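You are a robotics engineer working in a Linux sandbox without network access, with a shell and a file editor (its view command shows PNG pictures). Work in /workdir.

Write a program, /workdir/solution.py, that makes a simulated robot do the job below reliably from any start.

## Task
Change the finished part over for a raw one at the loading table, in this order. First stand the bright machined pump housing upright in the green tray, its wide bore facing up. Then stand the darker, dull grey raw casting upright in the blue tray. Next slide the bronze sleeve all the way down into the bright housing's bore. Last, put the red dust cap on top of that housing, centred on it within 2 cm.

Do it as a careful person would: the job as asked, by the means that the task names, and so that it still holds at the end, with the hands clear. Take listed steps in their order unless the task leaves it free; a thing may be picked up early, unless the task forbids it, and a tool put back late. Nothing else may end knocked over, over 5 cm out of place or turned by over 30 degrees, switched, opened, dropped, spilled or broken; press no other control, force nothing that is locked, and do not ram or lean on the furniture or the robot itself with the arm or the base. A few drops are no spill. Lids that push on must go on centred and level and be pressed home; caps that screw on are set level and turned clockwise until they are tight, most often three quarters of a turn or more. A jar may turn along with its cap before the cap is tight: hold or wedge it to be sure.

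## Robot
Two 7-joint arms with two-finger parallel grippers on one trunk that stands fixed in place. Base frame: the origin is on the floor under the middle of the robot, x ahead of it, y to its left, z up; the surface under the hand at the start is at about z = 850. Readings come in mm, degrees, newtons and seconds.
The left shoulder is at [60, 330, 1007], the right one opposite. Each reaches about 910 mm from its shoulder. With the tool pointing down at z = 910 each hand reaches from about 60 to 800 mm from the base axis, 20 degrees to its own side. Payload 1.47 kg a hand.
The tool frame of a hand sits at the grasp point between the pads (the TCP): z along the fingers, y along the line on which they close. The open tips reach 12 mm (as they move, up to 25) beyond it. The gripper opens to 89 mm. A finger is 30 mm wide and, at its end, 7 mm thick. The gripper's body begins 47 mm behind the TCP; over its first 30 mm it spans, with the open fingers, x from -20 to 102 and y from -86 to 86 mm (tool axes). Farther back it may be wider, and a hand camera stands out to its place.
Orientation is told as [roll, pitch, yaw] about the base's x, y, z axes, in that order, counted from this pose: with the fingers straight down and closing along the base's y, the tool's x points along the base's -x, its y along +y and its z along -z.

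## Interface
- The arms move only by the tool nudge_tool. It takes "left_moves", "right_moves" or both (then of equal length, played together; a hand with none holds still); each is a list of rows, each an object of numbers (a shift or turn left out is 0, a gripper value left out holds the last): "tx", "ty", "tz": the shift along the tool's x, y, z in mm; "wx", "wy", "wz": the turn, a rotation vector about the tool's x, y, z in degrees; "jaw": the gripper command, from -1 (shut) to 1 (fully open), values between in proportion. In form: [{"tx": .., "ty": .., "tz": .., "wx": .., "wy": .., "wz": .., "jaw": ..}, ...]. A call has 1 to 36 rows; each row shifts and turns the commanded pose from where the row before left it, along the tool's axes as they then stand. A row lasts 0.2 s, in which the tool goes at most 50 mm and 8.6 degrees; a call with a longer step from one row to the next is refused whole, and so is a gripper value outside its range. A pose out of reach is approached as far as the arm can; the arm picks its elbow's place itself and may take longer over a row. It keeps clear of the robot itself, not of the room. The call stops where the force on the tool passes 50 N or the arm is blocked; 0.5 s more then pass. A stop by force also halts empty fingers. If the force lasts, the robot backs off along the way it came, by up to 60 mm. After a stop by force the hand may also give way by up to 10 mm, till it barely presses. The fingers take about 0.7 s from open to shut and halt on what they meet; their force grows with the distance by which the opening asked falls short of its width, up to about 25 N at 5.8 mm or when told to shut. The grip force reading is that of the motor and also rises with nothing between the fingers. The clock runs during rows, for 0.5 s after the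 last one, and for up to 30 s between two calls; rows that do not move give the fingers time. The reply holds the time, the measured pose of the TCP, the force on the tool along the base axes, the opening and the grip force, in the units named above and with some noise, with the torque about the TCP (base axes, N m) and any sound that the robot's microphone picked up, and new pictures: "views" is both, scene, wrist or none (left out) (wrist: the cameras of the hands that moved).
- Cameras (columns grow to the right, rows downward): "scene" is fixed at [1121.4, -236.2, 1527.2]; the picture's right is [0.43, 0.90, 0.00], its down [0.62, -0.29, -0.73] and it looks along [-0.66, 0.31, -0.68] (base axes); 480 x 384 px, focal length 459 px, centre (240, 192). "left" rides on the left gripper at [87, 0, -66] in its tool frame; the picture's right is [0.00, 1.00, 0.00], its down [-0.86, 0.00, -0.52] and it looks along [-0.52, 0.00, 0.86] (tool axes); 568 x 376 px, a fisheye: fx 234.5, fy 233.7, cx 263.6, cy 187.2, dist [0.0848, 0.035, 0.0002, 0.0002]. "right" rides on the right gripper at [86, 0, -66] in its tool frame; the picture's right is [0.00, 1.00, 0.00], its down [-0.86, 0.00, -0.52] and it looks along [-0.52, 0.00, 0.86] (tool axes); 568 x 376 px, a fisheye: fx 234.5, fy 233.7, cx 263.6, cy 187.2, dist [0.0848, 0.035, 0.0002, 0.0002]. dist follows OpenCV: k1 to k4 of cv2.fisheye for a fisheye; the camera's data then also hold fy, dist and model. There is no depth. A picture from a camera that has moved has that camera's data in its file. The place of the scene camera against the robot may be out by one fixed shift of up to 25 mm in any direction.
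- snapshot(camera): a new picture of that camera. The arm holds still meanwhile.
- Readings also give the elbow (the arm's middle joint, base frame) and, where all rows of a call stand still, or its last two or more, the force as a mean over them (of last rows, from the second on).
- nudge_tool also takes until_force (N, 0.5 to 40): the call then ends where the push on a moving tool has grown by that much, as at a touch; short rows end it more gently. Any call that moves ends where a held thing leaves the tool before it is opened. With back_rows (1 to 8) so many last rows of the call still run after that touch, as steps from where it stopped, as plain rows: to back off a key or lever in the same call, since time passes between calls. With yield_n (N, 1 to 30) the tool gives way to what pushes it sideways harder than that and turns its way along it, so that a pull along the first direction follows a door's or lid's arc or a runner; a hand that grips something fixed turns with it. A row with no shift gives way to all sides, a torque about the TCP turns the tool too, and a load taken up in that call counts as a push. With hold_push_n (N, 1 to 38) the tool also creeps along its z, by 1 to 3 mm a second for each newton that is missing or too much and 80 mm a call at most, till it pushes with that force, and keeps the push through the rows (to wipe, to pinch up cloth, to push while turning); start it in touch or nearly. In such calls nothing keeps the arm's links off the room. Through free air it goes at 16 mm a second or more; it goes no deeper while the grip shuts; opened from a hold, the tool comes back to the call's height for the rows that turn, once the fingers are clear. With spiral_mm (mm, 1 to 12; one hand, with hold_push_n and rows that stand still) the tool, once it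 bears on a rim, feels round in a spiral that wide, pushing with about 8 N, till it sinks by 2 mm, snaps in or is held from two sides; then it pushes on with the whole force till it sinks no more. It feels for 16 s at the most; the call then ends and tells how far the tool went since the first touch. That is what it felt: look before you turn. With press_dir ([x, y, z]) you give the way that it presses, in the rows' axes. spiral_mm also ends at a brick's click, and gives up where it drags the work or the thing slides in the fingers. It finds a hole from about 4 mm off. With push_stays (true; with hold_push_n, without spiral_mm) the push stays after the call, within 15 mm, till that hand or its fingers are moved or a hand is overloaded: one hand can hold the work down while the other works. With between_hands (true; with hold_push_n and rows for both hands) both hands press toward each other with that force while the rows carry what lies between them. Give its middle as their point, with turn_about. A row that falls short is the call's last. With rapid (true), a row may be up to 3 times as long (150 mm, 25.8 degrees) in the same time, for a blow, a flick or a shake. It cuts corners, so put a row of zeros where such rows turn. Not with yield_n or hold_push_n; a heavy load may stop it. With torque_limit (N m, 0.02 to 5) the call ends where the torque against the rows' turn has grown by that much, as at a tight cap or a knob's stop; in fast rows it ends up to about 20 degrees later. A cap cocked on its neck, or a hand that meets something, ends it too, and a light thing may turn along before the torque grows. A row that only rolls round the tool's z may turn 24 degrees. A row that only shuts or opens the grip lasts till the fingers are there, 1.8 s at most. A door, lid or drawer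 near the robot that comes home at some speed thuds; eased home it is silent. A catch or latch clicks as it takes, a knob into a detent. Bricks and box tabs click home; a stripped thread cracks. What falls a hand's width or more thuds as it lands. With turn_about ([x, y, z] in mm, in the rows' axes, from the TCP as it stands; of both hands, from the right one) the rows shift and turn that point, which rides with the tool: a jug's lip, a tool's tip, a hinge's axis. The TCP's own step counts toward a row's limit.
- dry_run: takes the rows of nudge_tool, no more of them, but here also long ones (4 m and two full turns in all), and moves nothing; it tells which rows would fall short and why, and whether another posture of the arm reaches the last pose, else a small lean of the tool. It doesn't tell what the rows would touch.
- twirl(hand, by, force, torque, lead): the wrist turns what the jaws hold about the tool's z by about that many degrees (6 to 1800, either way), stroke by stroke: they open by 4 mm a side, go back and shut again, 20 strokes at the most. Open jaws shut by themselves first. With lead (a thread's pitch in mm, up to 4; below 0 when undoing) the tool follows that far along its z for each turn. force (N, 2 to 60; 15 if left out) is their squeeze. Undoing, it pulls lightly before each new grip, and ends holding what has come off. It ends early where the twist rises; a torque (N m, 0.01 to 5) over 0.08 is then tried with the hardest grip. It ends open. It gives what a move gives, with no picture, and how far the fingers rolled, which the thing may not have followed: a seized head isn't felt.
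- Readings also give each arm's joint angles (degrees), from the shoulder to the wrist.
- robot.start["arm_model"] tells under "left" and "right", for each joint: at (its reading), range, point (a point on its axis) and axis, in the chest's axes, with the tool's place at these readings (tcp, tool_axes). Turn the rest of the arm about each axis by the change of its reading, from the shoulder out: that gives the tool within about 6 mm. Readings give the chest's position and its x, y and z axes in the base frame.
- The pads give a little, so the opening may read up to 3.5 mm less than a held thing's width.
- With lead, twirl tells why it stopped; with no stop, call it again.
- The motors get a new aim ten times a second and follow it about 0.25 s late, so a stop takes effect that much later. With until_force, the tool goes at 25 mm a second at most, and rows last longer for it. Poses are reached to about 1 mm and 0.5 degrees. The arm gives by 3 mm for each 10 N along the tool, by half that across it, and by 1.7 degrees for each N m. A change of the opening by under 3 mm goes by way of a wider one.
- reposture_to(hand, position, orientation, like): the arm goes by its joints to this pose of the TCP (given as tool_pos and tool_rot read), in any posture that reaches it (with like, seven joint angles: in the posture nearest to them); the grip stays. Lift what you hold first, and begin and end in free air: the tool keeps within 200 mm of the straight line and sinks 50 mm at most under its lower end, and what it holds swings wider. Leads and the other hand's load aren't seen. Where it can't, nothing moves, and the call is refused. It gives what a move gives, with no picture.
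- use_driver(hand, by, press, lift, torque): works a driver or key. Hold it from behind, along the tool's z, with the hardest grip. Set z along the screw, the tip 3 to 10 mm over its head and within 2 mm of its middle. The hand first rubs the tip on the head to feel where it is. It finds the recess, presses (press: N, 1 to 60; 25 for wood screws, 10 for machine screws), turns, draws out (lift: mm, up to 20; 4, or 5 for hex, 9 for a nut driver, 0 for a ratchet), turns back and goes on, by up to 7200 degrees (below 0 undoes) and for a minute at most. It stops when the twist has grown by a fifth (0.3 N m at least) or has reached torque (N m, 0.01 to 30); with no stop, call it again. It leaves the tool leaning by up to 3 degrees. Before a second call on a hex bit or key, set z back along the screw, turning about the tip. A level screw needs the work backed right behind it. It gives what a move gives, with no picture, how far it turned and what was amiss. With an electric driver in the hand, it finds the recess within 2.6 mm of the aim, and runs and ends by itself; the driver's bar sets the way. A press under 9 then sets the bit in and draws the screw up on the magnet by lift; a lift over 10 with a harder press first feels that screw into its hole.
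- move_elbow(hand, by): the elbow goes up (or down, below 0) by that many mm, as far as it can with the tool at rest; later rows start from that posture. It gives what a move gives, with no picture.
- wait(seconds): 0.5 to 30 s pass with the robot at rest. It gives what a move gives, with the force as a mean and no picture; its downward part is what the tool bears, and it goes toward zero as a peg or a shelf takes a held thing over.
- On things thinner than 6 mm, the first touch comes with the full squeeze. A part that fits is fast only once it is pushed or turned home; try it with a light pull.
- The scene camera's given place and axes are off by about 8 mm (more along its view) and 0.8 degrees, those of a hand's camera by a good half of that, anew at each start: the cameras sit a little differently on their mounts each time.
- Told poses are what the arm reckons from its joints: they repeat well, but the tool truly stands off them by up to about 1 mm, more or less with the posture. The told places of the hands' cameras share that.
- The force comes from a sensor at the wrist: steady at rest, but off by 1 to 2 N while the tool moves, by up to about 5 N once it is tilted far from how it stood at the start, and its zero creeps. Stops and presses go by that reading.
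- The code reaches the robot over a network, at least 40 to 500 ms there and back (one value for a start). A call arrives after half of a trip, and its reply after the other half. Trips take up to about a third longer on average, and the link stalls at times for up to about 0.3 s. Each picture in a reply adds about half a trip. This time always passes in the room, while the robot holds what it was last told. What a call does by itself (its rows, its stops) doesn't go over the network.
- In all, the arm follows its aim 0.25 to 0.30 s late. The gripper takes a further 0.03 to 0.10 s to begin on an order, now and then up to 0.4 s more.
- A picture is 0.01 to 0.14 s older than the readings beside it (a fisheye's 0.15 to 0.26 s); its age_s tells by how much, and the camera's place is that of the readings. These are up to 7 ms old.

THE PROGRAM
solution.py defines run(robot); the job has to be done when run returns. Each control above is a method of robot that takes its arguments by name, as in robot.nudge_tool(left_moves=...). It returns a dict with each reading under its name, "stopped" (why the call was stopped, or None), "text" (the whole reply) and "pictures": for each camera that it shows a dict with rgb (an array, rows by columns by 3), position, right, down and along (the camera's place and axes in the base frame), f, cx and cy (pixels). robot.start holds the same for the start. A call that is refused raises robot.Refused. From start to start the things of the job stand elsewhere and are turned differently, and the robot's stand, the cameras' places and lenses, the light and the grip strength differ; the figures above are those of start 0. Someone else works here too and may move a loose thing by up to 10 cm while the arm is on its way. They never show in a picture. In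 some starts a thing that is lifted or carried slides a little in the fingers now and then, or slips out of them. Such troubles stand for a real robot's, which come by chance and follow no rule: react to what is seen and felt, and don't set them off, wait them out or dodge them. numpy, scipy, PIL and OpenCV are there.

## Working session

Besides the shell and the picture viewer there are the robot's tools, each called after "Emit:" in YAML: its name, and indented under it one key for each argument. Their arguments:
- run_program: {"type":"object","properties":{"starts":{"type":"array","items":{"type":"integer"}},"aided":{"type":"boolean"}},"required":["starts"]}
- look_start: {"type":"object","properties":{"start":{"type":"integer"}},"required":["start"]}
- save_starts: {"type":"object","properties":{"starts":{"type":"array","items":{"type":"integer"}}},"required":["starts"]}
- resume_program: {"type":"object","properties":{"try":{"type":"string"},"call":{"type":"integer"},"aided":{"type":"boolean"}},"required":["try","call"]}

Start 0 reads:
clock: 0.0
left_tool_pos: [355.7, 162.9, 1147.5]
left_tool_rot: [0.1, 0.1, -0.1]
left_contact_force: [0.0, 0.0, 0.0]
left_moment: [0.0, 0.0, 0.0]
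left_opening: 88.9
left_finger_force: 0.1
left_joint angles: [62.3, -27.3, -23.0, 110.4, -10.4, 94.9, -139.3]
left_elbow: [35.8, 419.9, 1290.1]
right_tool_pos: [379.2, -96.9, 1200.8]
right_tool_rot: [0.1, -0.1, -0.1]
right_contact_force: [0.0, 0.0, 0.0]
right_moment: [0.0, 0.0, 0.0]
right_opening: 88.9
right_finger_force: 0.1
right_joint angles: [40.3, -10.5, -3.5, 89.3, -0.6, 101.1, -143.2]
right_elbow: [60.0, -334.0, 1305.1]
chest position: [-0.1, 0.1, 1007.0]
chest axes: [[1.0, -0.0002, 0.0], [0.0002, 1.0, 0.0], [0.0, 0.0, 1.0]]
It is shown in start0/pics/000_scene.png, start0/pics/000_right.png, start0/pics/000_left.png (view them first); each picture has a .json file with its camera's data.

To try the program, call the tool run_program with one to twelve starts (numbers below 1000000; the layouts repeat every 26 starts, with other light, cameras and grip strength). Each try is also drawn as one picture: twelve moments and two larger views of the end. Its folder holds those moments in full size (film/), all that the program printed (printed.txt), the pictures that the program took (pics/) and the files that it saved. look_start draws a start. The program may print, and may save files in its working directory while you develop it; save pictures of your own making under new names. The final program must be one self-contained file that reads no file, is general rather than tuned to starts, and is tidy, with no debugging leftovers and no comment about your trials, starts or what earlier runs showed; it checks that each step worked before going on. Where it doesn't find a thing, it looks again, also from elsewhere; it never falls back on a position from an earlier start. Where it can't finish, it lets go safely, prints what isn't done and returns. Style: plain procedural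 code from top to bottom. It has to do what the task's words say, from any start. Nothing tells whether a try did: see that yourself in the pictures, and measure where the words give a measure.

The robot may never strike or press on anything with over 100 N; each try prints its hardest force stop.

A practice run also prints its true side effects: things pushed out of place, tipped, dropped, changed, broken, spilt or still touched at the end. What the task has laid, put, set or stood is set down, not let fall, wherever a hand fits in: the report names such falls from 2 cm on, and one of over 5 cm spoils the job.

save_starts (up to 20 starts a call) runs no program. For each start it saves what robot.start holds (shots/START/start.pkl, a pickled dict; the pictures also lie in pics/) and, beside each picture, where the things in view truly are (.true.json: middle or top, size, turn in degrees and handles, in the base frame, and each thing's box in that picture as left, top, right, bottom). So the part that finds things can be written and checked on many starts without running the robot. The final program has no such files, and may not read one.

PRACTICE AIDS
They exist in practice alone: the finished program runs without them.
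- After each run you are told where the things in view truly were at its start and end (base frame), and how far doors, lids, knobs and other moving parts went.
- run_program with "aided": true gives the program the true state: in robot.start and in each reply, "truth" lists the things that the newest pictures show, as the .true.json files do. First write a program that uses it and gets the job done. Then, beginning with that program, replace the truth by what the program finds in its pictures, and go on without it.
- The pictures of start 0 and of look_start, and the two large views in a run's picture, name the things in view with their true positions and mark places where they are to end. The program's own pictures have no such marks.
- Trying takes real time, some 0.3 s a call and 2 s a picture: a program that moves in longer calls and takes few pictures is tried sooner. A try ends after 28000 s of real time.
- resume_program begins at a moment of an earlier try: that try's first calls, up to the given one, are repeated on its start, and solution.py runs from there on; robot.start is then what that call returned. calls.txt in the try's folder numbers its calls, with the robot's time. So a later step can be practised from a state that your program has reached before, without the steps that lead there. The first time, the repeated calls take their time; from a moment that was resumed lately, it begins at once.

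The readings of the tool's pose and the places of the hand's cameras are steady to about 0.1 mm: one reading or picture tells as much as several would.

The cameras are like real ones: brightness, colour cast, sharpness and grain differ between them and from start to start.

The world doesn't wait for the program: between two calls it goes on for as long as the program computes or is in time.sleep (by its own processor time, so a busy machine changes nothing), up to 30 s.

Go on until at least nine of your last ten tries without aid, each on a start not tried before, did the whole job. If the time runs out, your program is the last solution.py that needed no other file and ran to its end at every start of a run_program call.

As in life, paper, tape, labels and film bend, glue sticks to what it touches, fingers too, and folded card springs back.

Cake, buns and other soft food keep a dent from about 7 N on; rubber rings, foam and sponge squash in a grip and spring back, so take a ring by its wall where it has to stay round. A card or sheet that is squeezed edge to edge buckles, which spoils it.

```bash
cd /workdir; ls -laR . | head -50; cat start0/pics/*.json; nproc; python3 -V; python3 -c "import cv2, numpy, scipy; print(cv2.__version__, numpy.__version__, scipy.__version__)"; pip list 2>/dev/null
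```

```text
.:
total 16
drwxr-xr-x  4 agent agent 4096 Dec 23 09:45 .
drwxr-xr-x 22 root  root  4096 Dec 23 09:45 ..
drwxr-xr-x  2 agent agent 4096 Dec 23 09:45 pics
drwxr-xr-x  3 agent agent 4096 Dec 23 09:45 start0

./pics:
total 8
drwxr-xr-x 2 agent agent 4096 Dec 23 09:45 .
drwxr-xr-x 4 agent agent 4096 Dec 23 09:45 ..

./start0:
total 12
drwxr-xr-x 3 agent agent 4096 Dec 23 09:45 .
drwxr-xr-x 4 agent agent 4096 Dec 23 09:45 ..
drwxr-xr-x 2 agent agent 4096 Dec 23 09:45 pics

./start0/pics:
total 856
drwxr-xr-x 2 agent agent   4096 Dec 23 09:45 .
drwxr-xr-x 3 agent agent   4096 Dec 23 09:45 ..
-rw-r--r-- 1 agent agent    268 Jan  1  1970 000_left.json
-rw-r--r-- 1 agent agent 260772 Jan  1  1970 000_left.png
-rw-r--r-- 1 agent agent    264 Jan  1  1970 000_right.json
-rw-r--r-- 1 agent agent 303228 Jan  1  1970 000_right.png
-rw-r--r-- 1 agent agent    195 Jan  1  1970 000_scene.json
-rw-r--r-- 1 agent agent 285468 Jan  1  1970 000_scene.png
{"position": [268.8, 162.8, 1214.1], "right": [0.0024, 1.0, 0.0007], "down": [0.8563, -0.0025, 0.5167], "along": [0.5167, -0.0007, -0.8563], "f": 234.5, "cx": 263.6, "cy": 187.2, "fy": 233.7, "dist": [0.0848, 0.035, 0.0002, 0.0002], "model": "fisheye", "age_s": 0.176}{"position": [293.5, -96.5, 1266.8], "right": [0.0025, 1.0, 0.0019], "down": [0.855, -0.003, 0.5186], "along": [0.5186, 0.0003, -0.855], "f": 234.5, "cx": 263.6, "cy": 187.2, "fy": 233.7, "dist": [0.0848, 0.035, 0.0002, 0.0002], "model": "fisheye", "age_s": 0.186}{"position": [1121.4, -236.2, 1527.2], "right": [0.4273, 0.9041, 0.0], "down": [0.6158, -0.291, -0.7322], "along": [-0.662, 0.3129, -0.6811], "f": 458.7, "cx": 240.0, "cy": 192.0, "age_s": 0.086}2
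Python 3.13.15
4.12.0 2.3.5 1.16.1
```

View /workdir/start0/pics/000_scene.png

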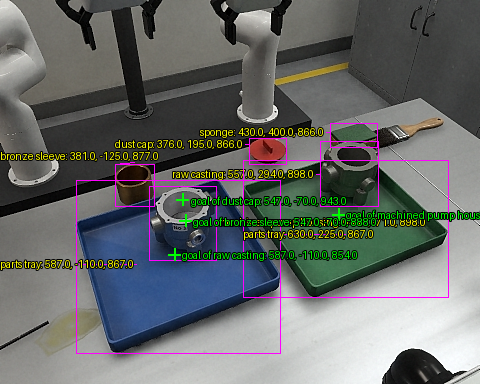

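View /workdir/start0/pics/000_right.png

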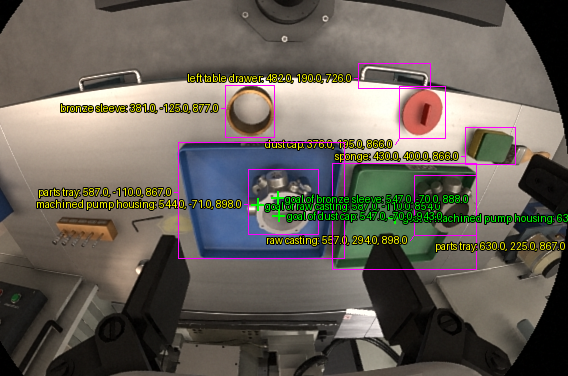

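View /workdir/start0/pics/000_left.png

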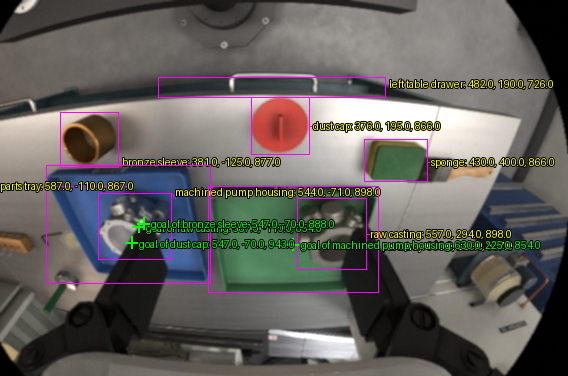

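Emit:
save_starts:
  starts: [0,1,2,3,4,5,6,7,8,9,10,11,12,13,14,15,16,17,18,19]

```text
shots/0: start.pkl, pics/000_scene.true.json, pics/000_right.true.json, pics/000_left.true.json
shots/1: start.pkl, pics/000_scene.true.json, pics/000_right.true.json, pics/000_left.true.json
shots/2: start.pkl, pics/000_scene.true.json, pics/000_right.true.json, pics/000_left.true.json
shots/3: start.pkl, pics/000_scene.true.json, pics/000_right.true.json, pics/000_left.true.json
shots/4: start.pkl, pics/000_scene.true.json, pics/000_right.true.json, pics/000_left.true.json
shots/5: start.pkl, pics/000_scene.true.json, pics/000_right.true.json, pics/000_left.true.json
shots/6: start.pkl, pics/000_scene.true.json, pics/000_right.true.json, pics/000_left.true.json
shots/7: start.pkl, pics/000_scene.true.json, pics/000_right.true.json, pics/000_left.true.json
shots/8: start.pkl, pics/000_scene.true.json, pics/000_right.true.json, pics/000_left.true.json
shots/9: start.pkl, pics/000_scene.true.json, pics/000_right.true.json, pics/000_left.true.json
shots/10: start.pkl, pics/000_scene.true.json, pics/000_right.true.json, pics/000_left.true.json
shots/11: start.pkl, pics/000_scene.true.json, pics/000_right.true.json, pics/000_left.true.json
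shots/12: start.pkl, pics/000_scene.true.json, pics/000_right.true.json, pics/000_left.true.json
shots/13: start.pkl, pics/000_scene.true.json, pics/000_right.true.json, pics/000_left.true.json
shots/14: start.pkl, pics/000_scene.true.json, pics/000_right.true.json, pics/000_left.true.json
shots/15: start.pkl, pics/000_scene.true.json, pics/000_right.true.json, pics/000_left.true.json
shots/16: start.pkl, pics/000_scene.true.json, pics/000_right.true.json, pics/000_left.true.json
shots/17: start.pkl, pics/000_scene.true.json, pics/000_right.true.json, pics/000_left.true.json
shots/18: start.pkl, pics/000_scene.true.json, pics/000_right.true.json, pics/000_left.true.json
shots/19: start.pkl, pics/000_scene.true.json, pics/000_right.true.json, pics/000_left.true.json
```

Emit:
save_starts:
  starts: [20,21,22,23,24,25]

```text
shots/20: start.pkl, pics/000_scene.true.json, pics/000_right.true.json, pics/000_left.true.json
shots/21: start.pkl, pics/000_scene.true.json, pics/000_right.true.json, pics/000_left.true.json
shots/22: start.pkl, pics/000_scene.true.json, pics/000_right.true.json, pics/000_left.true.json
shots/23: start.pkl, pics/000_scene.true.json, pics/000_right.true.json, pics/000_left.true.json
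shots/24: start.pkl, pics/000_scene.true.json, pics/000_right.true.json, pics/000_left.true.json
shots/25: start.pkl, pics/000_scene.true.json, pics/000_right.true.json, pics/000_left.true.json
```

```bash
cd /workdir; ls shots/0 shots/0/pics; cat shots/0/pics/000_scene.true.json; echo; cat shots/0/pics/000_right.true.json; python3 -c "
import pickle
s=pickle.load(open('shots/0/start.pkl','rb'))
for k,v in s.items():
    if k=='pictures':
        for c,p in v.items(): print(c,{a:(b if a!='rgb' else b.shape) for a,b in p.items()})
    else: print(k,':',v)
"
```

```text
shots/0:
pics
start.pkl

shots/0/pics:
000_left.json
000_left.png
000_left.true.json
000_right.json
000_right.png
000_right.true.json
000_scene.json
000_scene.png
000_scene.true.json
{"time_s": 0.0, "things": [{"name": "machined pump housing", "centre": [544.0, -71.0, 898.0], "size": [127.0, 127.0, 88.0], "yaw": -90.0, "tilt": 0, "foot_top_z": [854.0, 942.0], "box": [149, 186, 216, 260]}, {"name": "green parts tray", "top": [630.0, 225.0, 854.0], "size": [284.0, 270.0], "yaw": -90.0}, {"name": "raw casting", "centre": [557.0, 294.0, 898.0], "size": [127.0, 127.0, 88.0], "yaw": -90.0, "tilt": 0, "foot_top_z": [854.0, 942.0], "box": [320, 141, 378, 206]}, {"name": "blue parts tray", "top": [587.0, -110.0, 854.0], "size": [284.0, 270.0], "yaw": -90.0}, {"name": "bronze sleeve", "centre": [381.0, -125.0, 877.0], "size": [74.0, 74.0, 54.0], "yaw": 87.0, "tilt": 0, "foot_top_z": [850.0, 904.0], "box": [115, 164, 154, 206]}, {"name": "No 1 housing's bore", "top": [547.0, -70.0, 888.0], "size": [74.0, 74.0], "yaw": -96.0}, {"name": "dust cap", "centre": [376.0, 195.0, 866.0], "size": [88.0, 88.0, 32.0], "yaw": -178.0, "tilt": 0, "foot_top_z": [850.0, 882.0], "box": [249, 138, 286, 164]}, {"name": "sponge", "centre":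 [430.0, 400.0, 866.0], "corners": [[460.0, 355.0, 854.0], [460.0, 445.0, 855.0], [400.0, 445.0, 879.0], [400.0, 356.0, 879.0]], "top_z": 882.0, "box": [330, 123, 377, 147]}, {"name": "parts tray", "centre": [587.0, -110.0, 867.0], "size": [300.0, 285.0, 35.0], "yaw": -90.0, "tilt": 0, "foot_top_z": [850.0, 885.0], "box": [76, 180, 280, 353]}, {"name": "parts tray", "centre": [630.0, 225.0, 867.0], "size": [300.0, 285.0, 35.0], "yaw": -90.0, "tilt": 0, "foot_top_z": [850.0, 885.0], "box": [243, 160, 448, 297]}, {"name": "left table drawer", "centre": [482.0, 190.0, 726.0], "handles": [[308.0, 190.0, 745.0]], "moves": "slides", "axis": [-1.0, 0.0, 0.0], "now": 0.0, "shut_open": [0.0, 320.0]}]}
{"time_s": 0.0, "things": [{"name": "machined pump housing", "centre": [544.0, -71.0, 898.0], "size": [127.0, 127.0, 88.0], "yaw": -90.0, "tilt": 0, "foot_top_z": [854.0, 942.0], "box": [248, 169, 318, 234]}, {"name": "green parts tray", "top": [630.0, 225.0, 854.0], "size": [284.0, 270.0], "yaw": -90.0}, {"name": "raw casting", "centre": [557.0, 294.0, 898.0], "size": [127.0, 127.0, 88.0], "yaw": -90.0, "tilt": 0, "foot_top_z": [854.0, 942.0], "box": [414, 175, 476, 235]}, {"name": "blue parts tray", "top": [587.0, -110.0, 854.0], "size": [284.0, 270.0], "yaw": -90.0}, {"name": "bronze sleeve", "centre": [381.0, -125.0, 877.0], "size": [74.0, 74.0, 54.0], "yaw": 87.0, "tilt": 0, "foot_top_z": [850.0, 904.0], "box": [225, 85, 274, 137]}, {"name": "No 1 housing's bore", "top": [547.0, -70.0, 888.0], "size": [74.0, 74.0], "yaw": -96.0}, {"name": "dust cap", "centre": [376.0, 195.0, 866.0], "size": [88.0, 88.0, 32.0], "yaw": -178.0, "tilt": 0, "foot_top_z": [850.0, 882.0], "box": [399, 86, 445, 138]}, {"name": "sponge", "centre": [430.0, 400.0, 866.0], "corners": [[460.0, 355.0, 854.0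], [460.0, 445.0, 855.0], [400.0, 445.0, 879.0], [400.0, 356.0, 879.0]], "top_z": 882.0, "box": [465, 127, 515, 164]}, {"name": "parts tray", "centre": [587.0, -110.0, 867.0], "size": [300.0, 285.0, 35.0], "yaw": -90.0, "tilt": 0, "foot_top_z": [850.0, 885.0], "box": [178, 142, 344, 258]}, {"name": "parts tray", "centre": [630.0, 225.0, 867.0], "size": [300.0, 285.0, 35.0], "yaw": -90.0, "tilt": 0, "foot_top_z": [850.0, 885.0], "box": [332, 163, 476, 269]}, {"name": "left table drawer", "centre": [482.0, 190.0, 726.0], "handles": [[308.0, 190.0, 745.0]], "moves": "slides", "axis": [-1.0, 0.0, 0.0], "now": 0.0, "shut_open": [0.0, 320.0], "box": [358, 63, 430, 88]}]}stopped : None
text : clock: 0.0
left_tool_pos: [355.7, 162.9, 1147.5]
left_tool_rot: [0.1, 0.1, -0.1]
left_contact_force: [0.0, 0.0, 0.0]
left_moment: [0.0, 0.0, 0.0]
left_opening: 88.9
left_finger_force: 0.1
left_joint angles: [62.3, -27.3, -23.0, 110.4, -10.4, 94.9, -139.3]
left_elbow: [35.8, 419.9, 1290.1]
right_tool_pos: [379.2, -96.9, 1200.8]
right_tool_rot: [0.1, -0.1, -0.1]
right_contact_force: [0.0, 0.0, 0.0]
right_moment: [0.0, 0.0, 0.0]
right_opening: 88.9
right_finger_force: 0.1
right_joint angles: [40.3, -10.5, -3.5, 89.3, -0.6, 101.1, -143.2]
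right_elbow: [60.0, -334.0, 1305.1]
chest position: [-0.1, 0.1, 1007.0]
chest axes: [[1.0, -0.0002, 0.0], [0.0002, 1.0, 0.0], [0.0, 0.0, 1.0]]
clock : 0.0
left_tool_pos : [355.7, 162.9, 1147.5]
left_tool_rot : [0.1, 0.1, -0.1]
left_contact_force : [0.0, 0.0, 0.0]
left_moment : [0.0, 0.0, 0.0]
left_opening : 88.9
left_finger_force : 0.1
left_joint angles : [62.3, -27.3, -23.0, 110.4, -10.4, 94.9, -139.3]
left_elbow : [35.8, 419.9, 1290.1]
right_tool_pos : [379.2, -96.9, 1200.8]
right_tool_rot : [0.1, -0.1, -0.1]
right_contact_force : [0.0, 0.0, 0.0]
right_moment : [0.0, 0.0, 0.0]
right_opening : 88.9
right_finger_force : 0.1
right_joint angles : [40.3, -10.5, -3.5, 89.3, -0.6, 101.1, -143.2]
right_elbow : [60.0, -334.0, 1305.1]
chest position : [-0.1, 0.1, 1007.0]
chest axes : [[1.0, -0.0002, 0.0], [0.0002, 1.0, 0.0], [0.0, 0.0, 1.0]]
scene {'position': array([1121.4, -236.2, 1527.2]), 'right': array([0.4273, 0.9041, 0.    ]), 'down': array([ 0.6158, -0.291 , -0.7322]), 'along': array([-0.662 ,  0.3129, -0.6811]), 'f': 458.7, 'cx': 240.0, 'cy': 192.0, 'age_s': 0.086, 'rgb': (384, 480, 3)}
right {'position': array([ 293.5,  -96.5, 1266.8]), 'right': array([0.0025, 1.    , 0.0019]), 'down': array([ 0.855 , -0.003 ,  0.5186]), 'along': array([ 5.186e-01,  3.000e-04, -8.550e-01]), 'f': 234.5, 'cx': 263.6, 'cy': 187.2, 'fy': 233.7, 'dist': array([0.0848, 0.035 , 0.0002, 0.0002]), 'model': 'fisheye', 'age_s': 0.186, 'rgb': (376, 568, 3)}
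left {'position': array([ 268.8,  162.8, 1214.1]), 'right': array([2.4e-03, 1.0e+00, 7.0e-04]), 'down': array([ 0.8563, -0.0025,  0.5167]), 'along': array([ 5.167e-01, -7.000e-04, -8.563e-01]), 'f': 234.5, 'cx': 263.6, 'cy': 187.2, 'fy': 233.7, 'dist': array([0.0848, 0.035 , 0.0002, 0.0002]), 'model': 'fisheye', 'age_s': 0.176, 'rgb': (376, 568, 3)}
arm_model : {'left': {'at': [62.33, -27.26, -23.01, 110.44, -10.35, 94.95, -139.32], 'range': [[-175.0, 175.0], [-116.0, 118.0], [-175.0, 175.0], [-3.0, 181.0], [-175.0, 175.0], [-95.0, 178.0], [-175.0, 175.0]], 'point': [[60.0, 330.0, 0.0], [60.0, 330.0, 0.0], [-2.3, 448.8, 260.5], [35.8, 420.3, 282.6], [298.5, 212.3, 387.5], [298.5, 212.3, 387.5], [355.9, 162.8, 290.4]], 'axis': [[0.0, 0.0, -1.0], [0.8857, 0.4643, 0.0], [0.2127, -0.4056, -0.889], [0.6538, 0.7352, -0.179], [-0.7547, 0.6506, -0.0846], [0.6529, 0.7574, 0.0], [0.0012, -0.0011, 1.0]], 'slides': [False, False, False, False, False, False, False], 'tcp': [355.8, 162.9, 140.6], 'tool_axes': [[-1.0, 0.0014, 0.0012], [0.0014, 1.0, 0.0011], [-0.0012, 0.0011, -1.0]]}, 'right': {'at': [40.28, -10.55, -3.53, 89.26, -0.59, 101.14, -143.23], 'range': [[-175.0, 175.0], [-116.0, 118.0], [-175.0, 175.0], [-3.0, 181.0], [-175.0, 175.0], [-95.0, 178.0], [-175.0, 175.0]], 'point': [[60.0, -330.0, 0.0], [60.0, -330.0, 0.0], [19.1, -364.7, 288.0], [60.5, -333.8, 297.6], [318.2, -142.9, 440.6], [318.2, -142.9, 440.6], [379.3, -97.3, 343.7]], 'axis': [[0.0, 0.0, 1.0], [-0.6466, 0.7629, 0.0], [-0.1397, -0.1184, 0.9831], [-0.5992, 0.8006, 0.0113], [0.7865, 0.5859, 0.1954], [-0.5976, 0.8018, 0.0013], [0.0011, 0.0024, -1.0]], 'slides': [False, False, False, False, False, False, False], 'tcp': [379.4, -96.9, 194.0], 'tool_axes': [[-1.0, 0.0012, -0.0011], [0.0012, 1.0, 0.0024], [0.0011, 0.0024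, -1.0]]}}
```

```bash
cd /workdir; mkdir -p dev; cat > dev/summ.py <<'E'
import json,pickle,glob
for s in range(26):
    st=pickle.load(open(f'shots/{s}/start.pkl','rb'))
    th={}
    for c in ['scene','right','left']:
        for t in json.load(open(f'shots/{s}/pics/000_{c}.true.json'))['things']:
            th[(t['name'],tuple(t.get('centre',t.get('top'))))]=t
    print('==',s,'L',st['left_tool_pos'],st['left_tool_rot'],'R',st['right_tool_pos'],st['right_tool_rot'],'chest',st['chest position'], 'cam',st['scene']['position'],st['scene']['f'], st['left']['f'])
    for k,t in sorted(th.items()):
        print('    ',k[0],k[1],t.get('size'),t.get('yaw'),t.get('tilt'),t.get('foot_top_z'))
E
python3 dev/summ.py
```

```text
Traceback (most recent call last):
  File "/workdir/dev/summ.py", line 8, in <module>
    print('==',s,'L',st['left_tool_pos'],st['left_tool_rot'],'R',st['right_tool_pos'],st['right_tool_rot'],'chest',st['chest position'], 'cam',st['scene']['position'],st['scene']['f'], st['left']['f'])
                                                                                                                                               ~~^^^^^^^^^
KeyError: 'scene'
```

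```bash
cd /workdir; cat > dev/mont.py <<'E'
import pickle,cv2,numpy as np
for c,n,cols in [('scene',9,3),('right',9,3),('left',9,3)]:
  for k in range(3):
    ims=[]
    for s in range(k*n,min(26,k*n+n)):
        st=pickle.load(open(f'shots/{s}/start.pkl','rb'))
        im=st[c]['rgb'][:,:,::-1].copy()
        cv2.putText(im,str(s),(5,25),0,0.8,(0,255,255),2)
        ims.append(im)
    while len(ims)%cols: ims.append(ims[0]*0)
    cv2.imwrite(f'dev/m_{c}_{k}.png',np.vstack([np.hstack(ims[i:i+cols]) for i in range(0,len(ims),cols)]))
E
python3 dev/mont.py
```

```text
Traceback (most recent call last):
  File "/workdir/dev/mont.py", line 7, in <module>
    im=st[c]['rgb'][:,:,::-1].copy()
       ~~^^^
KeyError: 'scene'
```

```bash
cd /workdir; sed -i "s/st\['scene'\]/st['pictures']['scene']/g; s/st\['left'\]/st['pictures']['left']/g" dev/summ.py; sed -i "s/st\[c\]/st['pictures'][c]/" dev/mont.py; python3 dev/summ.py | grep -v drawer | grep -v "parts tray (.*867" | cut -c1-220; python3 dev/mont.py
```

```text
== 0 L [355.7, 162.9, 1147.5] [0.1, 0.1, -0.1] R [379.2, -96.9, 1200.8] [0.1, -0.1, -0.1] chest [-0.1, 0.1, 1007.0] cam [1121.4 -236.2 1527.2] 458.7 234.5
     No 1 housing's bore (547.0, -70.0, 888.0) [74.0, 74.0] -96.0 None None
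     blue parts tray (587.0, -110.0, 854.0) [284.0, 270.0] -90.0 None None
     bronze sleeve (381.0, -125.0, 877.0) [74.0, 74.0, 54.0] 87.0 0 [850.0, 904.0]
     dust cap (376.0, 195.0, 866.0) [88.0, 88.0, 32.0] -178.0 0 [850.0, 882.0]
     green parts tray (630.0, 225.0, 854.0) [284.0, 270.0] -90.0 None None
     machined pump housing (544.0, -71.0, 898.0) [127.0, 127.0, 88.0] -90.0 0 [854.0, 942.0]
     raw casting (557.0, 294.0, 898.0) [127.0, 127.0, 88.0] -90.0 0 [854.0, 942.0]
     sponge (430.0, 400.0, 866.0) None None None None
== 1 L [378.0, 103.3, 1154.2] [0.1, -0.1, 0.0] R [351.8, -171.7, 1150.8] [0.0, 0.0, 0.0] chest [-0.2, 0.1, 1007.0] cam [1114.2 -393.9 1507. ] 443.6 234.5
     blue parts tray (585.0, -225.0, 854.0) [284.0, 270.0] -90.0 None None
     bronze sleeve (345.0, -179.0, 877.0) [74.0, 74.0, 54.0] 98.0 0 [850.0, 904.0]
     dust cap (386.0, 206.0, 866.0) [88.0, 88.0, 32.0] 82.0 0 [850.0, 882.0]
     green parts tray (629.0, 110.0, 854.0) [284.0, 270.0] -90.0 None None
     machined pump housing (542.0, -186.0, 898.0) [127.0, 127.0, 88.0] -90.0 0 [854.0, 942.0]
     raw casting (556.0, 179.0, 898.0) [127.0, 127.0, 88.0] -90.0 0 [854.0, 942.0]
     sponge (380.0, 400.0, 866.0) None None None None
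== 2 L [318.8, 30.7, 1141.9] [0.2, 0.1, 0.0] R [342.3, -311.0, 1125.2] [0.1, -0.1, 0.0] chest [0.0, -0.0, 1007.0] cam [ 665.2 -785.3 1462.4] 433.7 234.5
     blue parts tray (537.0, -275.0, 854.0) [284.0, 270.0] -90.0 None None
     bronze sleeve (324.0, -320.0, 877.0) [74.0, 74.0, 54.0] 18.0 0 [850.0, 904.0]
     dust cap (340.0, -38.0, 866.0) [88.0, 88.0, 32.0] 18.0 0 [850.0, 882.0]
     green parts tray (580.0, 60.0, 854.0) [284.0, 270.0] -90.0 None None
     hex key (600.0, -550.0, 852.0) [95.0, 36.0, 5.0] -78.0 0 [850.0, 855.0]
     machined pump housing (494.0, -236.0, 898.0) [127.0, 127.0, 88.0] -90.0 0 [854.0, 942.0]
     raw casting (507.0, 129.0, 898.0) [127.0, 127.0, 88.0] -90.0 0 [854.0, 942.0]
== 3 L [377.0, 106.2, 1175.1] [0.0, 0.0, 0.0] R [354.2, -166.6, 1187.9] [0.0, 0.0, 0.0] chest [-0.1, 0.0, 1007.0] cam [1128.7 -330.8 1551.4] 431.3 234.5
     blue parts tray (605.0, -225.0, 854.0) [284.0, 270.0] -90.0 None None
     bronze sleeve (424.0, -141.0, 877.0) [74.0, 74.0, 54.0] -90.0 0 [850.0, 904.0]
     dust cap (437.0, 143.0, 866.0) [88.0, 88.0, 32.0] 165.0 0 [850.0, 882.0]
     green parts tray (649.0, 110.0, 854.0) [284.0, 270.0] -90.0 None None
     machined pump housing (562.0, -186.0, 898.0) [127.0, 127.0, 88.0] -90.0 0 [854.0, 942.0]
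     raw casting (576.0, 179.0, 898.0) [127.0, 127.0, 88.0] -90.0 0 [854.0, 942.0]
     sponge (480.0, 400.0, 866.0) None None None None
== 4 L [372.8, 120.5, 1189.2] [0.0, 0.0, 0.0] R [355.4, -164.7, 1198.1] [0.0, 0.0, -0.1] chest [-0.1, 0.0, 1007.0] cam [ 624.3  443.6 1718.2] 481.7 234.5
     bronze sleeve (375.0, -72.0, 877.0) [74.0, 74.0, 54.0] 110.0 0 [850.0, 904.0]
     dust cap (457.0, 206.0, 866.0) [88.0, 88.0, 32.0] -100.0 0 [850.0, 882.0]
     green parts tray (736.0, 110.0, 854.0) [284.0, 270.0] -90.0 None None
     machined pump housing (650.0, -186.0, 898.0) [127.0, 127.0, 88.0] -90.0 0 [854.0, 942.0]
     raw casting (663.0, 179.0, 898.0) [127.0, 127.0, 88.0] -90.0 0 [854.0, 942.0]
     sponge (430.0, 400.0, 866.0) None None None None
== 5 L [307.5, 241.5, 1189.9] [-0.1, 0.1, 0.0] R [378.4, -101.7, 1178.8] [0.0, 0.0, 0.0] chest [0.0, -0.0, 1006.9] cam [ 437.7 -513.3 1539.5] 468.7 234.5
     blue parts tray (587.0, -39.0, 854.0) [284.0, 270.0] -90.0 None None
     bronze sleeve (391.0, 62.0, 877.0) [74.0, 74.0, 54.0] -6.0 0 [850.0, 904.0]
     dust cap (383.0, 286.0, 866.0) [88.0, 88.0, 32.0] -159.0 0 [850.0, 882.0]
     green parts tray (630.0, 296.0, 854.0) [284.0, 270.0] -90.0 None None
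     machined pump housing (544.0, 0.0, 898.0) [127.0, 127.0, 88.0] -90.0 0 [854.0, 942.0]
     raw casting (557.0, 365.0, 898.0) [127.0, 127.0, 88.0] -90.0 0 [854.0, 942.0]
     sponge (430.0, 450.0, 866.0) None None None None
== 6 L [380.8, 90.9, 1209.8] [0.1, -0.1, 0.0] R [350.9, -173.9, 1137.5] [0.0, 0.0, -0.1] chest [-0.2, -0.1, 1007.0] cam [1021.2 -587.8 1468. ] 383.8 234.5
     blue parts tray (621.0, -225.0, 854.0) [284.0, 270.0] -90.0 None None
     bronze sleeve (374.0, -149.0, 877.0) [74.0, 74.0, 54.0] -99.0 0 [850.0, 904.0]
     dust cap (456.0, 52.0, 866.0) [88.0, 88.0, 32.0] 104.0 0 [850.0, 882.0]
     green parts tray (665.0, 110.0, 854.0) [284.0, 270.0] -90.0 None None
     machined pump housing (578.0, -186.0, 898.0) [127.0, 127.0, 88.0] -90.0 0 [854.0, 942.0]
     raw casting (592.0, 179.0, 898.0) [127.0, 127.0, 88.0] -90.0 0 [854.0, 942.0]
== 7 L [356.6, 162.4, 1123.3] [0.0, 0.0, 0.0] R [340.1, -194.3, 1136.0] [-0.1, 0.0, 0.0] chest [0.0, 0.0, 1007.1] cam [ 684.5  487.3 1667.1] 500.0 234.5
     bronze sleeve (332.0, -134.0, 877.0) [74.0, 74.0, 54.0] -21.0 0 [850.0, 904.0]
     chip brush (400.0, 500.0, 859.0) [220.0, 51.0, 17.0] -90.0 2 [849.0, 869.0]
     dust cap (335.0, 117.0, 866.0) [88.0, 88.0, 32.0] 74.0 0 [850.0, 882.0]
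     green parts tray (580.0, 168.0, 854.0) [284.0, 270.0] -90.0 None None
     machined pump housing (494.0, -128.0, 898.0) [127.0, 127.0, 88.0] -90.0 0 [854.0, 942.0]
     raw casting (507.0, 237.0, 898.0) [127.0, 127.0, 88.0] -90.0 0 [854.0, 942.0]
     sponge (380.0, 350.0, 866.0) None None None None
== 8 L [382.3, 84.7, 1113.0] [0.0, 0.0, 0.0] R [436.9, -241.3, 1141.4] [0.0, 0.0, 0.0] chest [-0.0, -0.1, 1007.2] cam [ 689.7  505.9 1630.1] 458.5 234.5
     No 1 housing's bore (547.0, -168.0, 888.0) [74.0, 74.0] -96.0 None None
     bronze sleeve (379.0, -190.0, 877.0) [74.0, 74.0, 54.0] -51.0 0 [850.0, 904.0]
     dust cap (376.0, 156.0, 866.0) [88.0, 88.0, 32.0] -81.0 0 [850.0, 882.0]
     green parts tray (630.0, 127.0, 854.0) [284.0, 270.0] -90.0 None None
     hex key (650.0, -483.0, 852.0) [95.0, 36.0, 5.0] -78.0 0 [850.0, 855.0]
     machined pump housing (544.0, -169.0, 898.0) [127.0, 127.0, 88.0] -90.0 0 [854.0, 942.0]
     raw casting (557.0, 196.0, 898.0) [127.0, 127.0, 88.0] -90.0 0 [854.0, 942.0]
     sponge (430.0, 350.0, 866.0) None None None None
== 9 L [364.8, 143.0, 1182.0] [0.0, 0.0, 0.0] R [354.7, -165.3, 1186.2] [0.0, 0.0, 0.0] chest [-0.1, 0.0, 1007.0] cam [1070.4 -354.  1565.2] 410.8 234.5
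     blue parts tray (587.0, -197.0, 854.0) [284.0, 270.0] -90.0 None None
     bronze sleeve (376.0, -176.0, 877.0) [74.0, 74.0, 54.0] 43.0 0 [850.0, 904.0]
     dust cap (397.0, 117.0, 866.0) [88.0, 88.0, 32.0] -53.0 0 [850.0, 882.0]
     green parts tray (630.0, 138.0, 854.0) [284.0, 270.0] -90.0 None None
     machined pump housing (544.0, -158.0, 898.0) [127.0, 127.0, 88.0] -90.0 0 [854.0, 942.0]
     raw casting (557.0, 207.0, 898.0) [127.0, 127.0, 88.0] -90.0 0 [854.0, 942.0]
     sponge (430.0, 400.0, 866.0) None None None None
== 10 L [335.2, 202.1, 1115.5] [0.0, 0.0, 0.0] R [359.1, -156.2, 1199.2] [0.0, 0.0, 0.0] chest [-0.0, 0.2, 1007.2] cam [ 687.2 -574.3 1513.2] 429.1 234.5
     No 1 housing's bore (497.0, -64.0, 888.0) [74.0, 74.0] -96.0 None None
     blue parts tray (537.0, -104.0, 854.0) [284.0, 270.0] -90.0 None None
     bronze sleeve (320.0, -63.0, 877.0) [74.0, 74.0, 54.0] 105.0 0 [850.0, 904.0]
     chip brush (400.0, 550.0, 859.0) [220.0, 51.0, 17.0] -90.0 2 [849.0, 869.0]
     dust cap (330.0, 162.0, 866.0) [88.0, 88.0, 32.0] 169.0 0 [850.0, 882.0]
     green parts tray (580.0, 231.0, 854.0) [284.0, 270.0] -90.0 None None
     machined pump housing (494.0, -65.0, 898.0) [127.0, 127.0, 88.0] -90.0 0 [854.0, 942.0]
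     raw casting (507.0, 300.0, 898.0) [127.0, 127.0, 88.0] -90.0 0 [854.0, 942.0]
     sponge (380.0, 400.0, 866.0) None None None None
== 11 L [402.3, 228.6, 1101.0] [0.0, 0.0, -0.1] R [386.9, -60.3, 1177.8] [0.0, 0.0, 0.0] chest [-0.1, 0.0, 1007.1] cam [1165.7 -211.  1436.3] 475.5 234.5
     blue parts tray (587.0, -41.0, 854.0) [284.0, 270.0] -90.0 None None
     bronze sleeve (362.0, -117.0, 877.0) [74.0, 74.0, 54.0] -11.0 0 [850.0, 904.0]
     chip brush (450.0, 600.0, 859.0) [220.0, 51.0, 17.0] -90.0 2 [849.0, 869.0]
     dust cap (394.0, 245.0, 866.0) [88.0, 88.0, 32.0] 158.0 0 [850.0, 882.0]
     green parts tray (630.0, 294.0, 854.0) [284.0, 270.0] -90.0 None None
     machined pump housing (544.0, -2.0, 898.0) [127.0, 127.0, 88.0] -90.0 0 [854.0, 942.0]
     raw casting (557.0, 363.0, 898.0) [127.0, 127.0, 88.0] -90.0 0 [854.0, 942.0]
     sponge (430.0, 450.0, 866.0) None None None None
== 12 L [338.4, 197.1, 1129.3] [0.0, 0.0, 0.0] R [377.1, -106.6, 1146.1] [0.0, 0.0, -0.1] chest [0.0, -0.1, 1007.0] cam [ 788.4 -498.1 1637.6] 527.5 234.5
     No 1 housing's bore (547.0, -127.0, 888.0) [74.0, 74.0] -96.0 None None
     blue parts tray (587.0, -167.0, 854.0) [284.0, 270.0] -90.0 None None
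     bronze sleeve (366.0, 73.0, 877.0) [74.0, 74.0, 54.0] -10.0 0 [850.0, 904.0]
     dust cap (394.0, 234.0, 866.0) [88.0, 88.0, 32.0] -14.0 0 [850.0, 882.0]
     green parts tray (630.0, 168.0, 854.0) [284.0, 270.0] -90.0 None None
     machined pump housing (544.0, -128.0, 898.0) [127.0, 127.0, 88.0] -90.0 0 [854.0, 942.0]
     raw casting (557.0, 237.0, 898.0) [127.0, 127.0, 88.0] -90.0 0 [854.0, 942.0]
     sponge (430.0, 400.0, 866.0) None None None None
== 13 L [389.4, 45.5, 1080.5] [0.1, -0.2, -0.2] R [416.5, -270.6, 1154.8] [0.0, 0.0, -0.1] chest [0.0, -0.2, 1007.1] cam [ 703.8  541.  1457.2] 445.4 234.5
     No 1 housing's bore (597.0, -281.0, 888.0) [74.0, 74.0] -96.0 None None
     bronze sleeve (414.0, -192.0, 877.0) [74.0, 74.0, 54.0] 17.0 0 [850.0, 904.0]
     dust cap (451.0, 80.0, 866.0) [88.0, 88.0, 32.0] -23.0 0 [850.0, 882.0]
     green parts tray (680.0, 14.0, 854.0) [284.0, 270.0] -90.0 None None
     machined pump housing (594.0, -282.0, 898.0) [127.0, 127.0, 88.0] -90.0 0 [854.0, 942.0]
     raw casting (607.0, 83.0, 898.0) [127.0, 127.0, 88.0] -90.0 0 [854.0, 942.0]
     sponge (480.0, 350.0, 866.0) None None None None
== 14 L [358.9, 156.6, 1130.7] [0.0, 0.1, 0.0] R [373.7, -116.9, 1131.1] [0.0, 0.0, 0.0] chest [0.0, 0.1, 1007.0] cam [1032.6 -433.9 1435.2] 464.8 234.5
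     blue parts tray (537.0, -140.0, 854.0) [284.0, 270.0] -90.0 None None
     bronze sleeve (327.0, 2.0, 877.0) [74.0, 74.0, 54.0] 25.0 0 [850.0, 904.0]
     chip brush (400.0, 500.0, 859.0) [220.0, 51.0, 17.0] -90.0 2 [849.0, 869.0]
     dust cap (362.0, 221.0, 866.0) [88.0, 88.0, 32.0] 119.0 0 [850.0, 882.0]
     green parts tray (580.0, 195.0, 854.0) [284.0, 270.0] -90.0 None None
     machined pump housing (494.0, -101.0, 898.0) [127.0, 127.0, 88.0] -90.0 0 [854.0, 942.0]
     raw casting (507.0, 264.0, 898.0) [127.0, 127.0, 88.0] -90.0 0 [854.0, 942.0]
     sponge (380.0, 350.0, 866.0) None None None None
== 15 L [371.1, 124.9, 1139.7] [-0.1, -0.1, 0.0] R [319.7, -225.9, 1199.4] [0.0, 0.0, 0.0] chest [-0.0, -0.1, 1007.1] cam [ 505.6  463.7 1706.7] 401.1 234.5
     bronze sleeve (336.0, -356.0, 877.0) [74.0, 74.0, 54.0] -82.0 0 [850.0, 904.0]
     dust cap (419.0, 265.0, 866.0) [88.0, 88.0, 32.0] -166.0 0 [850.0, 882.0]
     green parts tray (629.0, 110.0, 854.0) [284.0, 270.0] -90.0 None None
     machined pump housing (543.0, -186.0, 898.0) [127.0, 127.0, 88.0] -90.0 0 [854.0, 942.0]
     raw casting (556.0, 179.0, 898.0) [127.0, 127.0, 88.0] -90.0 0 [854.0, 942.0]
     sponge (380.0, 400.0, 866.0) None None None None
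== 16 L [358.7, 158.6, 1164.8] [0.2, 0.0, 0.1] R [359.5, -595.9, 1164.3] [-0.1, -0.1, 0.0] chest [0.1, 0.0, 1007.2] cam [ 345.2 -656.  1800.8] 527.5 234.5
     No 1 housing's bore (708.0, -135.0, 888.0) [74.0, 74.0] -96.0 None None
     blue parts tray (748.0, -175.0, 854.0) [284.0, 270.0] -90.0 None None
     bronze sleeve (472.0, 45.0, 877.0) [74.0, 74.0, 54.0] -50.0 0 [850.0, 904.0]
     dust cap (522.0, 274.0, 866.0) [88.0, 88.0, 32.0] -121.0 0 [850.0, 882.0]
     green parts tray (791.0, 160.0, 854.0) [284.0, 270.0] -90.0 None None
     machined pump housing (705.0, -136.0, 898.0) [127.0, 127.0, 88.0] -90.0 0 [854.0, 942.0]
     raw casting (718.0, 229.0, 898.0) [127.0, 127.0, 88.0] -90.0 0 [854.0, 942.0]
     sponge (430.0, 450.0, 866.0) None None None None
     tool holder (380.0, -855.0, 937.0) [46.0, 46.0, 149.0] -90.0 0 [863.0, 1012.0]
     tool holder (520.0, -855.0, 945.0) [46.0, 46.0, 165.0] -90.0 0 [863.0, 1028.0]
     tool holder (590.0, -855.0, 949.0) [46.0, 46.0, 173.0] -90.0 0 [863.0, 1036.0]
     tool holder rack (485.0, -855.0, 881.0) [290.0, 85.0, 62.0] 0.0 0 [850.0, 912.0]
== 17 L [300.0, 251.4, 1166.8] [0.0, 0.0, 0.0] R [384.3, -75.4, 1181.8] [0.0, 0.0, 0.0] chest [-0.1, 0.0, 1007.1] cam [ 858.  -464.9 1525. ] 394.3 234.5
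     blue parts tray (637.0, -27.0, 854.0) [284.0, 270.0] -90.0 None None
     bronze sleeve (430.0, 74.0, 877.0) [74.0, 74.0, 54.0] 90.0 0 [850.0, 904.0]
     dust cap (430.0, 271.0, 866.0) [88.0, 88.0, 32.0] -104.0 0 [850.0, 882.0]
     green parts tray (680.0, 308.0, 854.0) [284.0, 270.0] -90.0 None None
     machined pump housing (594.0, 12.0, 898.0) [127.0, 127.0, 88.0] -90.0 0 [854.0, 942.0]
     raw casting (607.0, 377.0, 898.0) [127.0, 127.0, 88.0] -90.0 0 [854.0, 942.0]
     sponge (480.0, 450.0, 866.0) None None None None
== 18 L [389.0, 45.4, 1079.7] [0.0, 0.0, 0.0] R [309.2, -240.2, 1209.5] [0.0, 0.0, 0.0] chest [0.0, -0.0, 1006.9] cam [ 720.7 -632.4 1618.4] 433.8 234.5
     No 1 housing's bore (497.0, -231.0, 888.0) [74.0, 74.0] -96.0 None None
     blue parts tray (537.0, -271.0, 854.0) [284.0, 270.0] -90.0 None None
     bronze sleeve (318.0, -325.0, 877.0) [74.0, 74.0, 54.0] -127.0 0 [850.0, 904.0]
     dust cap (337.0, 140.0, 866.0) [88.0, 88.0, 32.0] 162.0 0 [850.0, 882.0]
     green parts tray (580.0, 64.0, 854.0) [284.0, 270.0] -90.0 None None
     machined pump housing (494.0, -232.0, 898.0) [127.0, 127.0, 88.0] -90.0 0 [854.0, 942.0]
     raw casting (507.0, 133.0, 898.0) [127.0, 127.0, 88.0] -90.0 0 [854.0, 942.0]
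     sponge (380.0, 400.0, 866.0) None None None None
== 19 L [379.2, 99.2, 1202.1] [0.0, 0.1, 0.0] R [346.4, -183.2, 1105.6] [0.0, 0.0, -0.1] chest [0.1, 0.1, 1007.0] cam [ 745.9  509.4 1620. ] 467.1 234.5
     blue parts tray (587.0, -196.0, 854.0) [284.0, 270.0] -90.0 None None
     bronze sleeve (377.0, -192.0, 877.0) [74.0, 74.0, 54.0] -113.0 0 [850.0, 904.0]
     dust cap (409.0, 105.0, 866.0) [88.0, 88.0, 32.0] -40.0 0 [850.0, 882.0]
     green parts tray (630.0, 139.0, 854.0) [284.0, 270.0] -90.0 None None
     machined pump housing (544.0, -157.0, 898.0) [127.0, 127.0, 88.0] -90.0 0 [854.0, 942.0]
     raw casting (557.0, 208.0, 898.0) [127.0, 127.0, 88.0] -90.0 0 [854.0, 942.0]
== 20 L [376.2, 109.7, 1169.2] [0.2, -0.1, 0.0] R [328.4, -627.1, 1174.0] [0.0, 0.0, 0.0] chest [0.1, -0.1, 1006.9] cam [ 770.6  554.1 1652. ] 365.2 234.5
     No 1 housing's bore (700.0, -185.0, 888.0) [74.0, 74.0] -96.0 None None
     blue parts tray (740.0, -225.0, 854.0) [284.0, 270.0] -90.0 None None
     bronze sleeve (404.0, -166.0, 877.0) [74.0, 74.0, 54.0] 48.0 0 [850.0, 904.0]
     dust cap (471.0, 207.0, 866.0) [88.0, 88.0, 32.0] 48.0 0 [850.0, 882.0]
     green parts tray (783.0, 110.0, 854.0) [284.0, 270.0] -90.0 None None
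     machined pump housing (697.0, -186.0, 898.0) [127.0, 127.0, 88.0] -90.0 0 [854.0, 942.0]
     raw casting (710.0, 179.0, 898.0) [127.0, 127.0, 88.0] -90.0 0 [854.0, 942.0]
     sponge (430.0, 400.0, 866.0) None None None None
     tool holder (380.0, -905.0, 937.0) [46.0, 46.0, 149.0] -90.0 0 [863.0, 1012.0]
     tool holder (520.0, -905.0, 945.0) [46.0, 46.0, 165.0] -90.0 0 [863.0, 1028.0]
     tool holder rack (485.0, -905.0, 881.0) [290.0, 85.0, 62.0] 0.0 0 [850.0, 912.0]
== 21 L [378.4, 98.2, 1173.5] [0.1, 0.0, -0.1] R [334.3, -203.3, 1126.7] [0.0, 0.0, 0.0] chest [0.1, -0.3, 1007.0] cam [ 736.  -714.9 1509.8] 397.6 234.5
     blue parts tray (503.0, -275.0, 854.0) [284.0, 270.0] -90.0 None None
     bronze sleeve (321.0, -191.0, 877.0) [74.0, 74.0, 54.0] -90.0 0 [850.0, 904.0]
     dust cap (326.0, 162.0, 866.0) [88.0, 88.0, 32.0] 47.0 0 [850.0, 882.0]
     green parts tray (546.0, 60.0, 854.0) [284.0, 270.0] -90.0 None None
     machined pump housing (460.0, -236.0, 898.0) [127.0, 127.0, 88.0] -90.0 0 [854.0, 942.0]
     raw casting (473.0, 129.0, 898.0) [127.0, 127.0, 88.0] -90.0 0 [854.0, 942.0]
     sponge (380.0, 350.0, 866.0) None None None None
== 22 L [330.5, 210.8, 1142.6] [0.0, 0.0, 0.0] R [377.3, -104.9, 1155.0] [0.0, 0.0, -0.1] chest [0.0, -0.0, 1007.0] cam [ 778.5  783.6 1435.7] 461.8 234.5
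     bronze sleeve (433.0, 37.0, 877.0) [74.0, 74.0, 54.0] -13.0 0 [850.0, 904.0]
     dust cap (430.0, 258.0, 866.0) [88.0, 88.0, 32.0] 112.0 0 [850.0, 882.0]
     green parts tray (680.0, 258.0, 854.0) [284.0, 270.0] -90.0 None None
     machined pump housing (594.0, -38.0, 898.0) [127.0, 127.0, 88.0] -90.0 0 [854.0, 942.0]
     raw casting (607.0, 327.0, 898.0) [127.0, 127.0, 88.0] -90.0 0 [854.0, 942.0]
     sponge (480.0, 400.0, 866.0) None None None None
== 23 L [382.9, 82.9, 1184.3] [0.0, 0.0, 0.0] R [317.0, -637.3, 1136.3] [-0.1, 0.1, -0.1] chest [0.1, -0.2, 1006.9] cam [ 766.2  398.  1728.8] 380.4 234.5
     No 1 housing's bore (597.0, -188.0, 888.0) [74.0, 74.0] -96.0 None None
     blue parts tray (637.0, -228.0, 854.0) [284.0, 270.0] -90.0 None None
     bronze sleeve (410.0, -244.0, 877.0) [74.0, 74.0, 54.0] 2.0 0 [850.0, 904.0]
     dust cap (467.0, 186.0, 866.0) [88.0, 88.0, 32.0] 93.0 0 [850.0, 882.0]
     green parts tray (680.0, 107.0, 854.0) [284.0, 270.0] -90.0 None None
     machined pump housing (594.0, -189.0, 898.0) [127.0, 127.0, 88.0] -90.0 0 [854.0, 942.0]
     raw casting (607.0, 176.0, 898.0) [127.0, 127.0, 88.0] -90.0 0 [854.0, 942.0]
     tool holder (430.0, -855.0, 937.0) [46.0, 46.0, 149.0] -90.0 0 [863.0, 1012.0]
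     tool holder (570.0, -855.0, 945.0) [46.0, 46.0, 165.0] -90.0 0 [863.0, 1028.0]
     tool holder (640.0, -855.0, 949.0) [46.0, 46.0, 173.0] -90.0 0 [863.0, 1036.0]
     tool holder rack (535.0, -855.0, 881.0) [290.0, 85.0, 62.0] 0.0 0 [850.0, 912.0]
== 24 L [333.4, 206.4, 1182.4] [-0.1, -0.1, 0.0] R [378.1, -102.6, 1167.8] [0.0, 0.0, -0.1] chest [0.1, 0.1, 1007.0] cam [ 689.4  651.6 1578.4] 453.9 234.5
     No 1 housing's bore (497.0, -58.0, 888.0) [74.0, 74.0] -96.0 None None
     blue parts tray (537.0, -98.0, 854.0) [284.0, 270.0] -90.0 None None
     bronze sleeve (316.0, -133.0, 877.0) [74.0, 74.0, 54.0] 91.0 0 [850.0, 904.0]
     dust cap (327.0, 220.0, 866.0) [88.0, 88.0, 32.0] 60.0 0 [850.0, 882.0]
     green parts tray (580.0, 237.0, 854.0) [284.0, 270.0] -90.0 None None
     machined pump housing (494.0, -59.0, 898.0) [127.0, 127.0, 88.0] -90.0 0 [854.0, 942.0]
     raw casting (507.0, 306.0, 898.0) [127.0, 127.0, 88.0] -90.0 0 [854.0, 942.0]
     sponge (380.0, 400.0, 866.0) None None None None
== 25 L [375.8, 110.2, 1166.9] [0.1, 0.0, 0.0] R [326.8, -215.4, 1187.2] [0.0, 0.0, 0.0] chest [0.1, 0.1, 1007.1] cam [ 684.  -736.  1583.3] 397.9 234.5
     blue parts tray (680.0, -275.0, 854.0) [284.0, 270.0] -90.0 None None
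     bronze sleeve (419.0, -162.0, 877.0) [74.0, 74.0, 54.0] 18.0 0 [850.0, 904.0]
     dust cap (462.0, -43.0, 866.0) [88.0, 88.0, 32.0] 176.0 0 [850.0, 882.0]
     green parts tray (723.0, 60.0, 854.0) [284.0, 270.0] -90.0 None None
     machined pump housing (637.0, -236.0, 898.0) [127.0, 127.0, 88.0] -90.0 0 [854.0, 942.0]
     raw casting (650.0, 129.0, 898.0) [127.0, 127.0, 88.0] -90.0 0 [854.0, 942.0]
     sponge (430.0, 350.0, 866.0) None None None None
```

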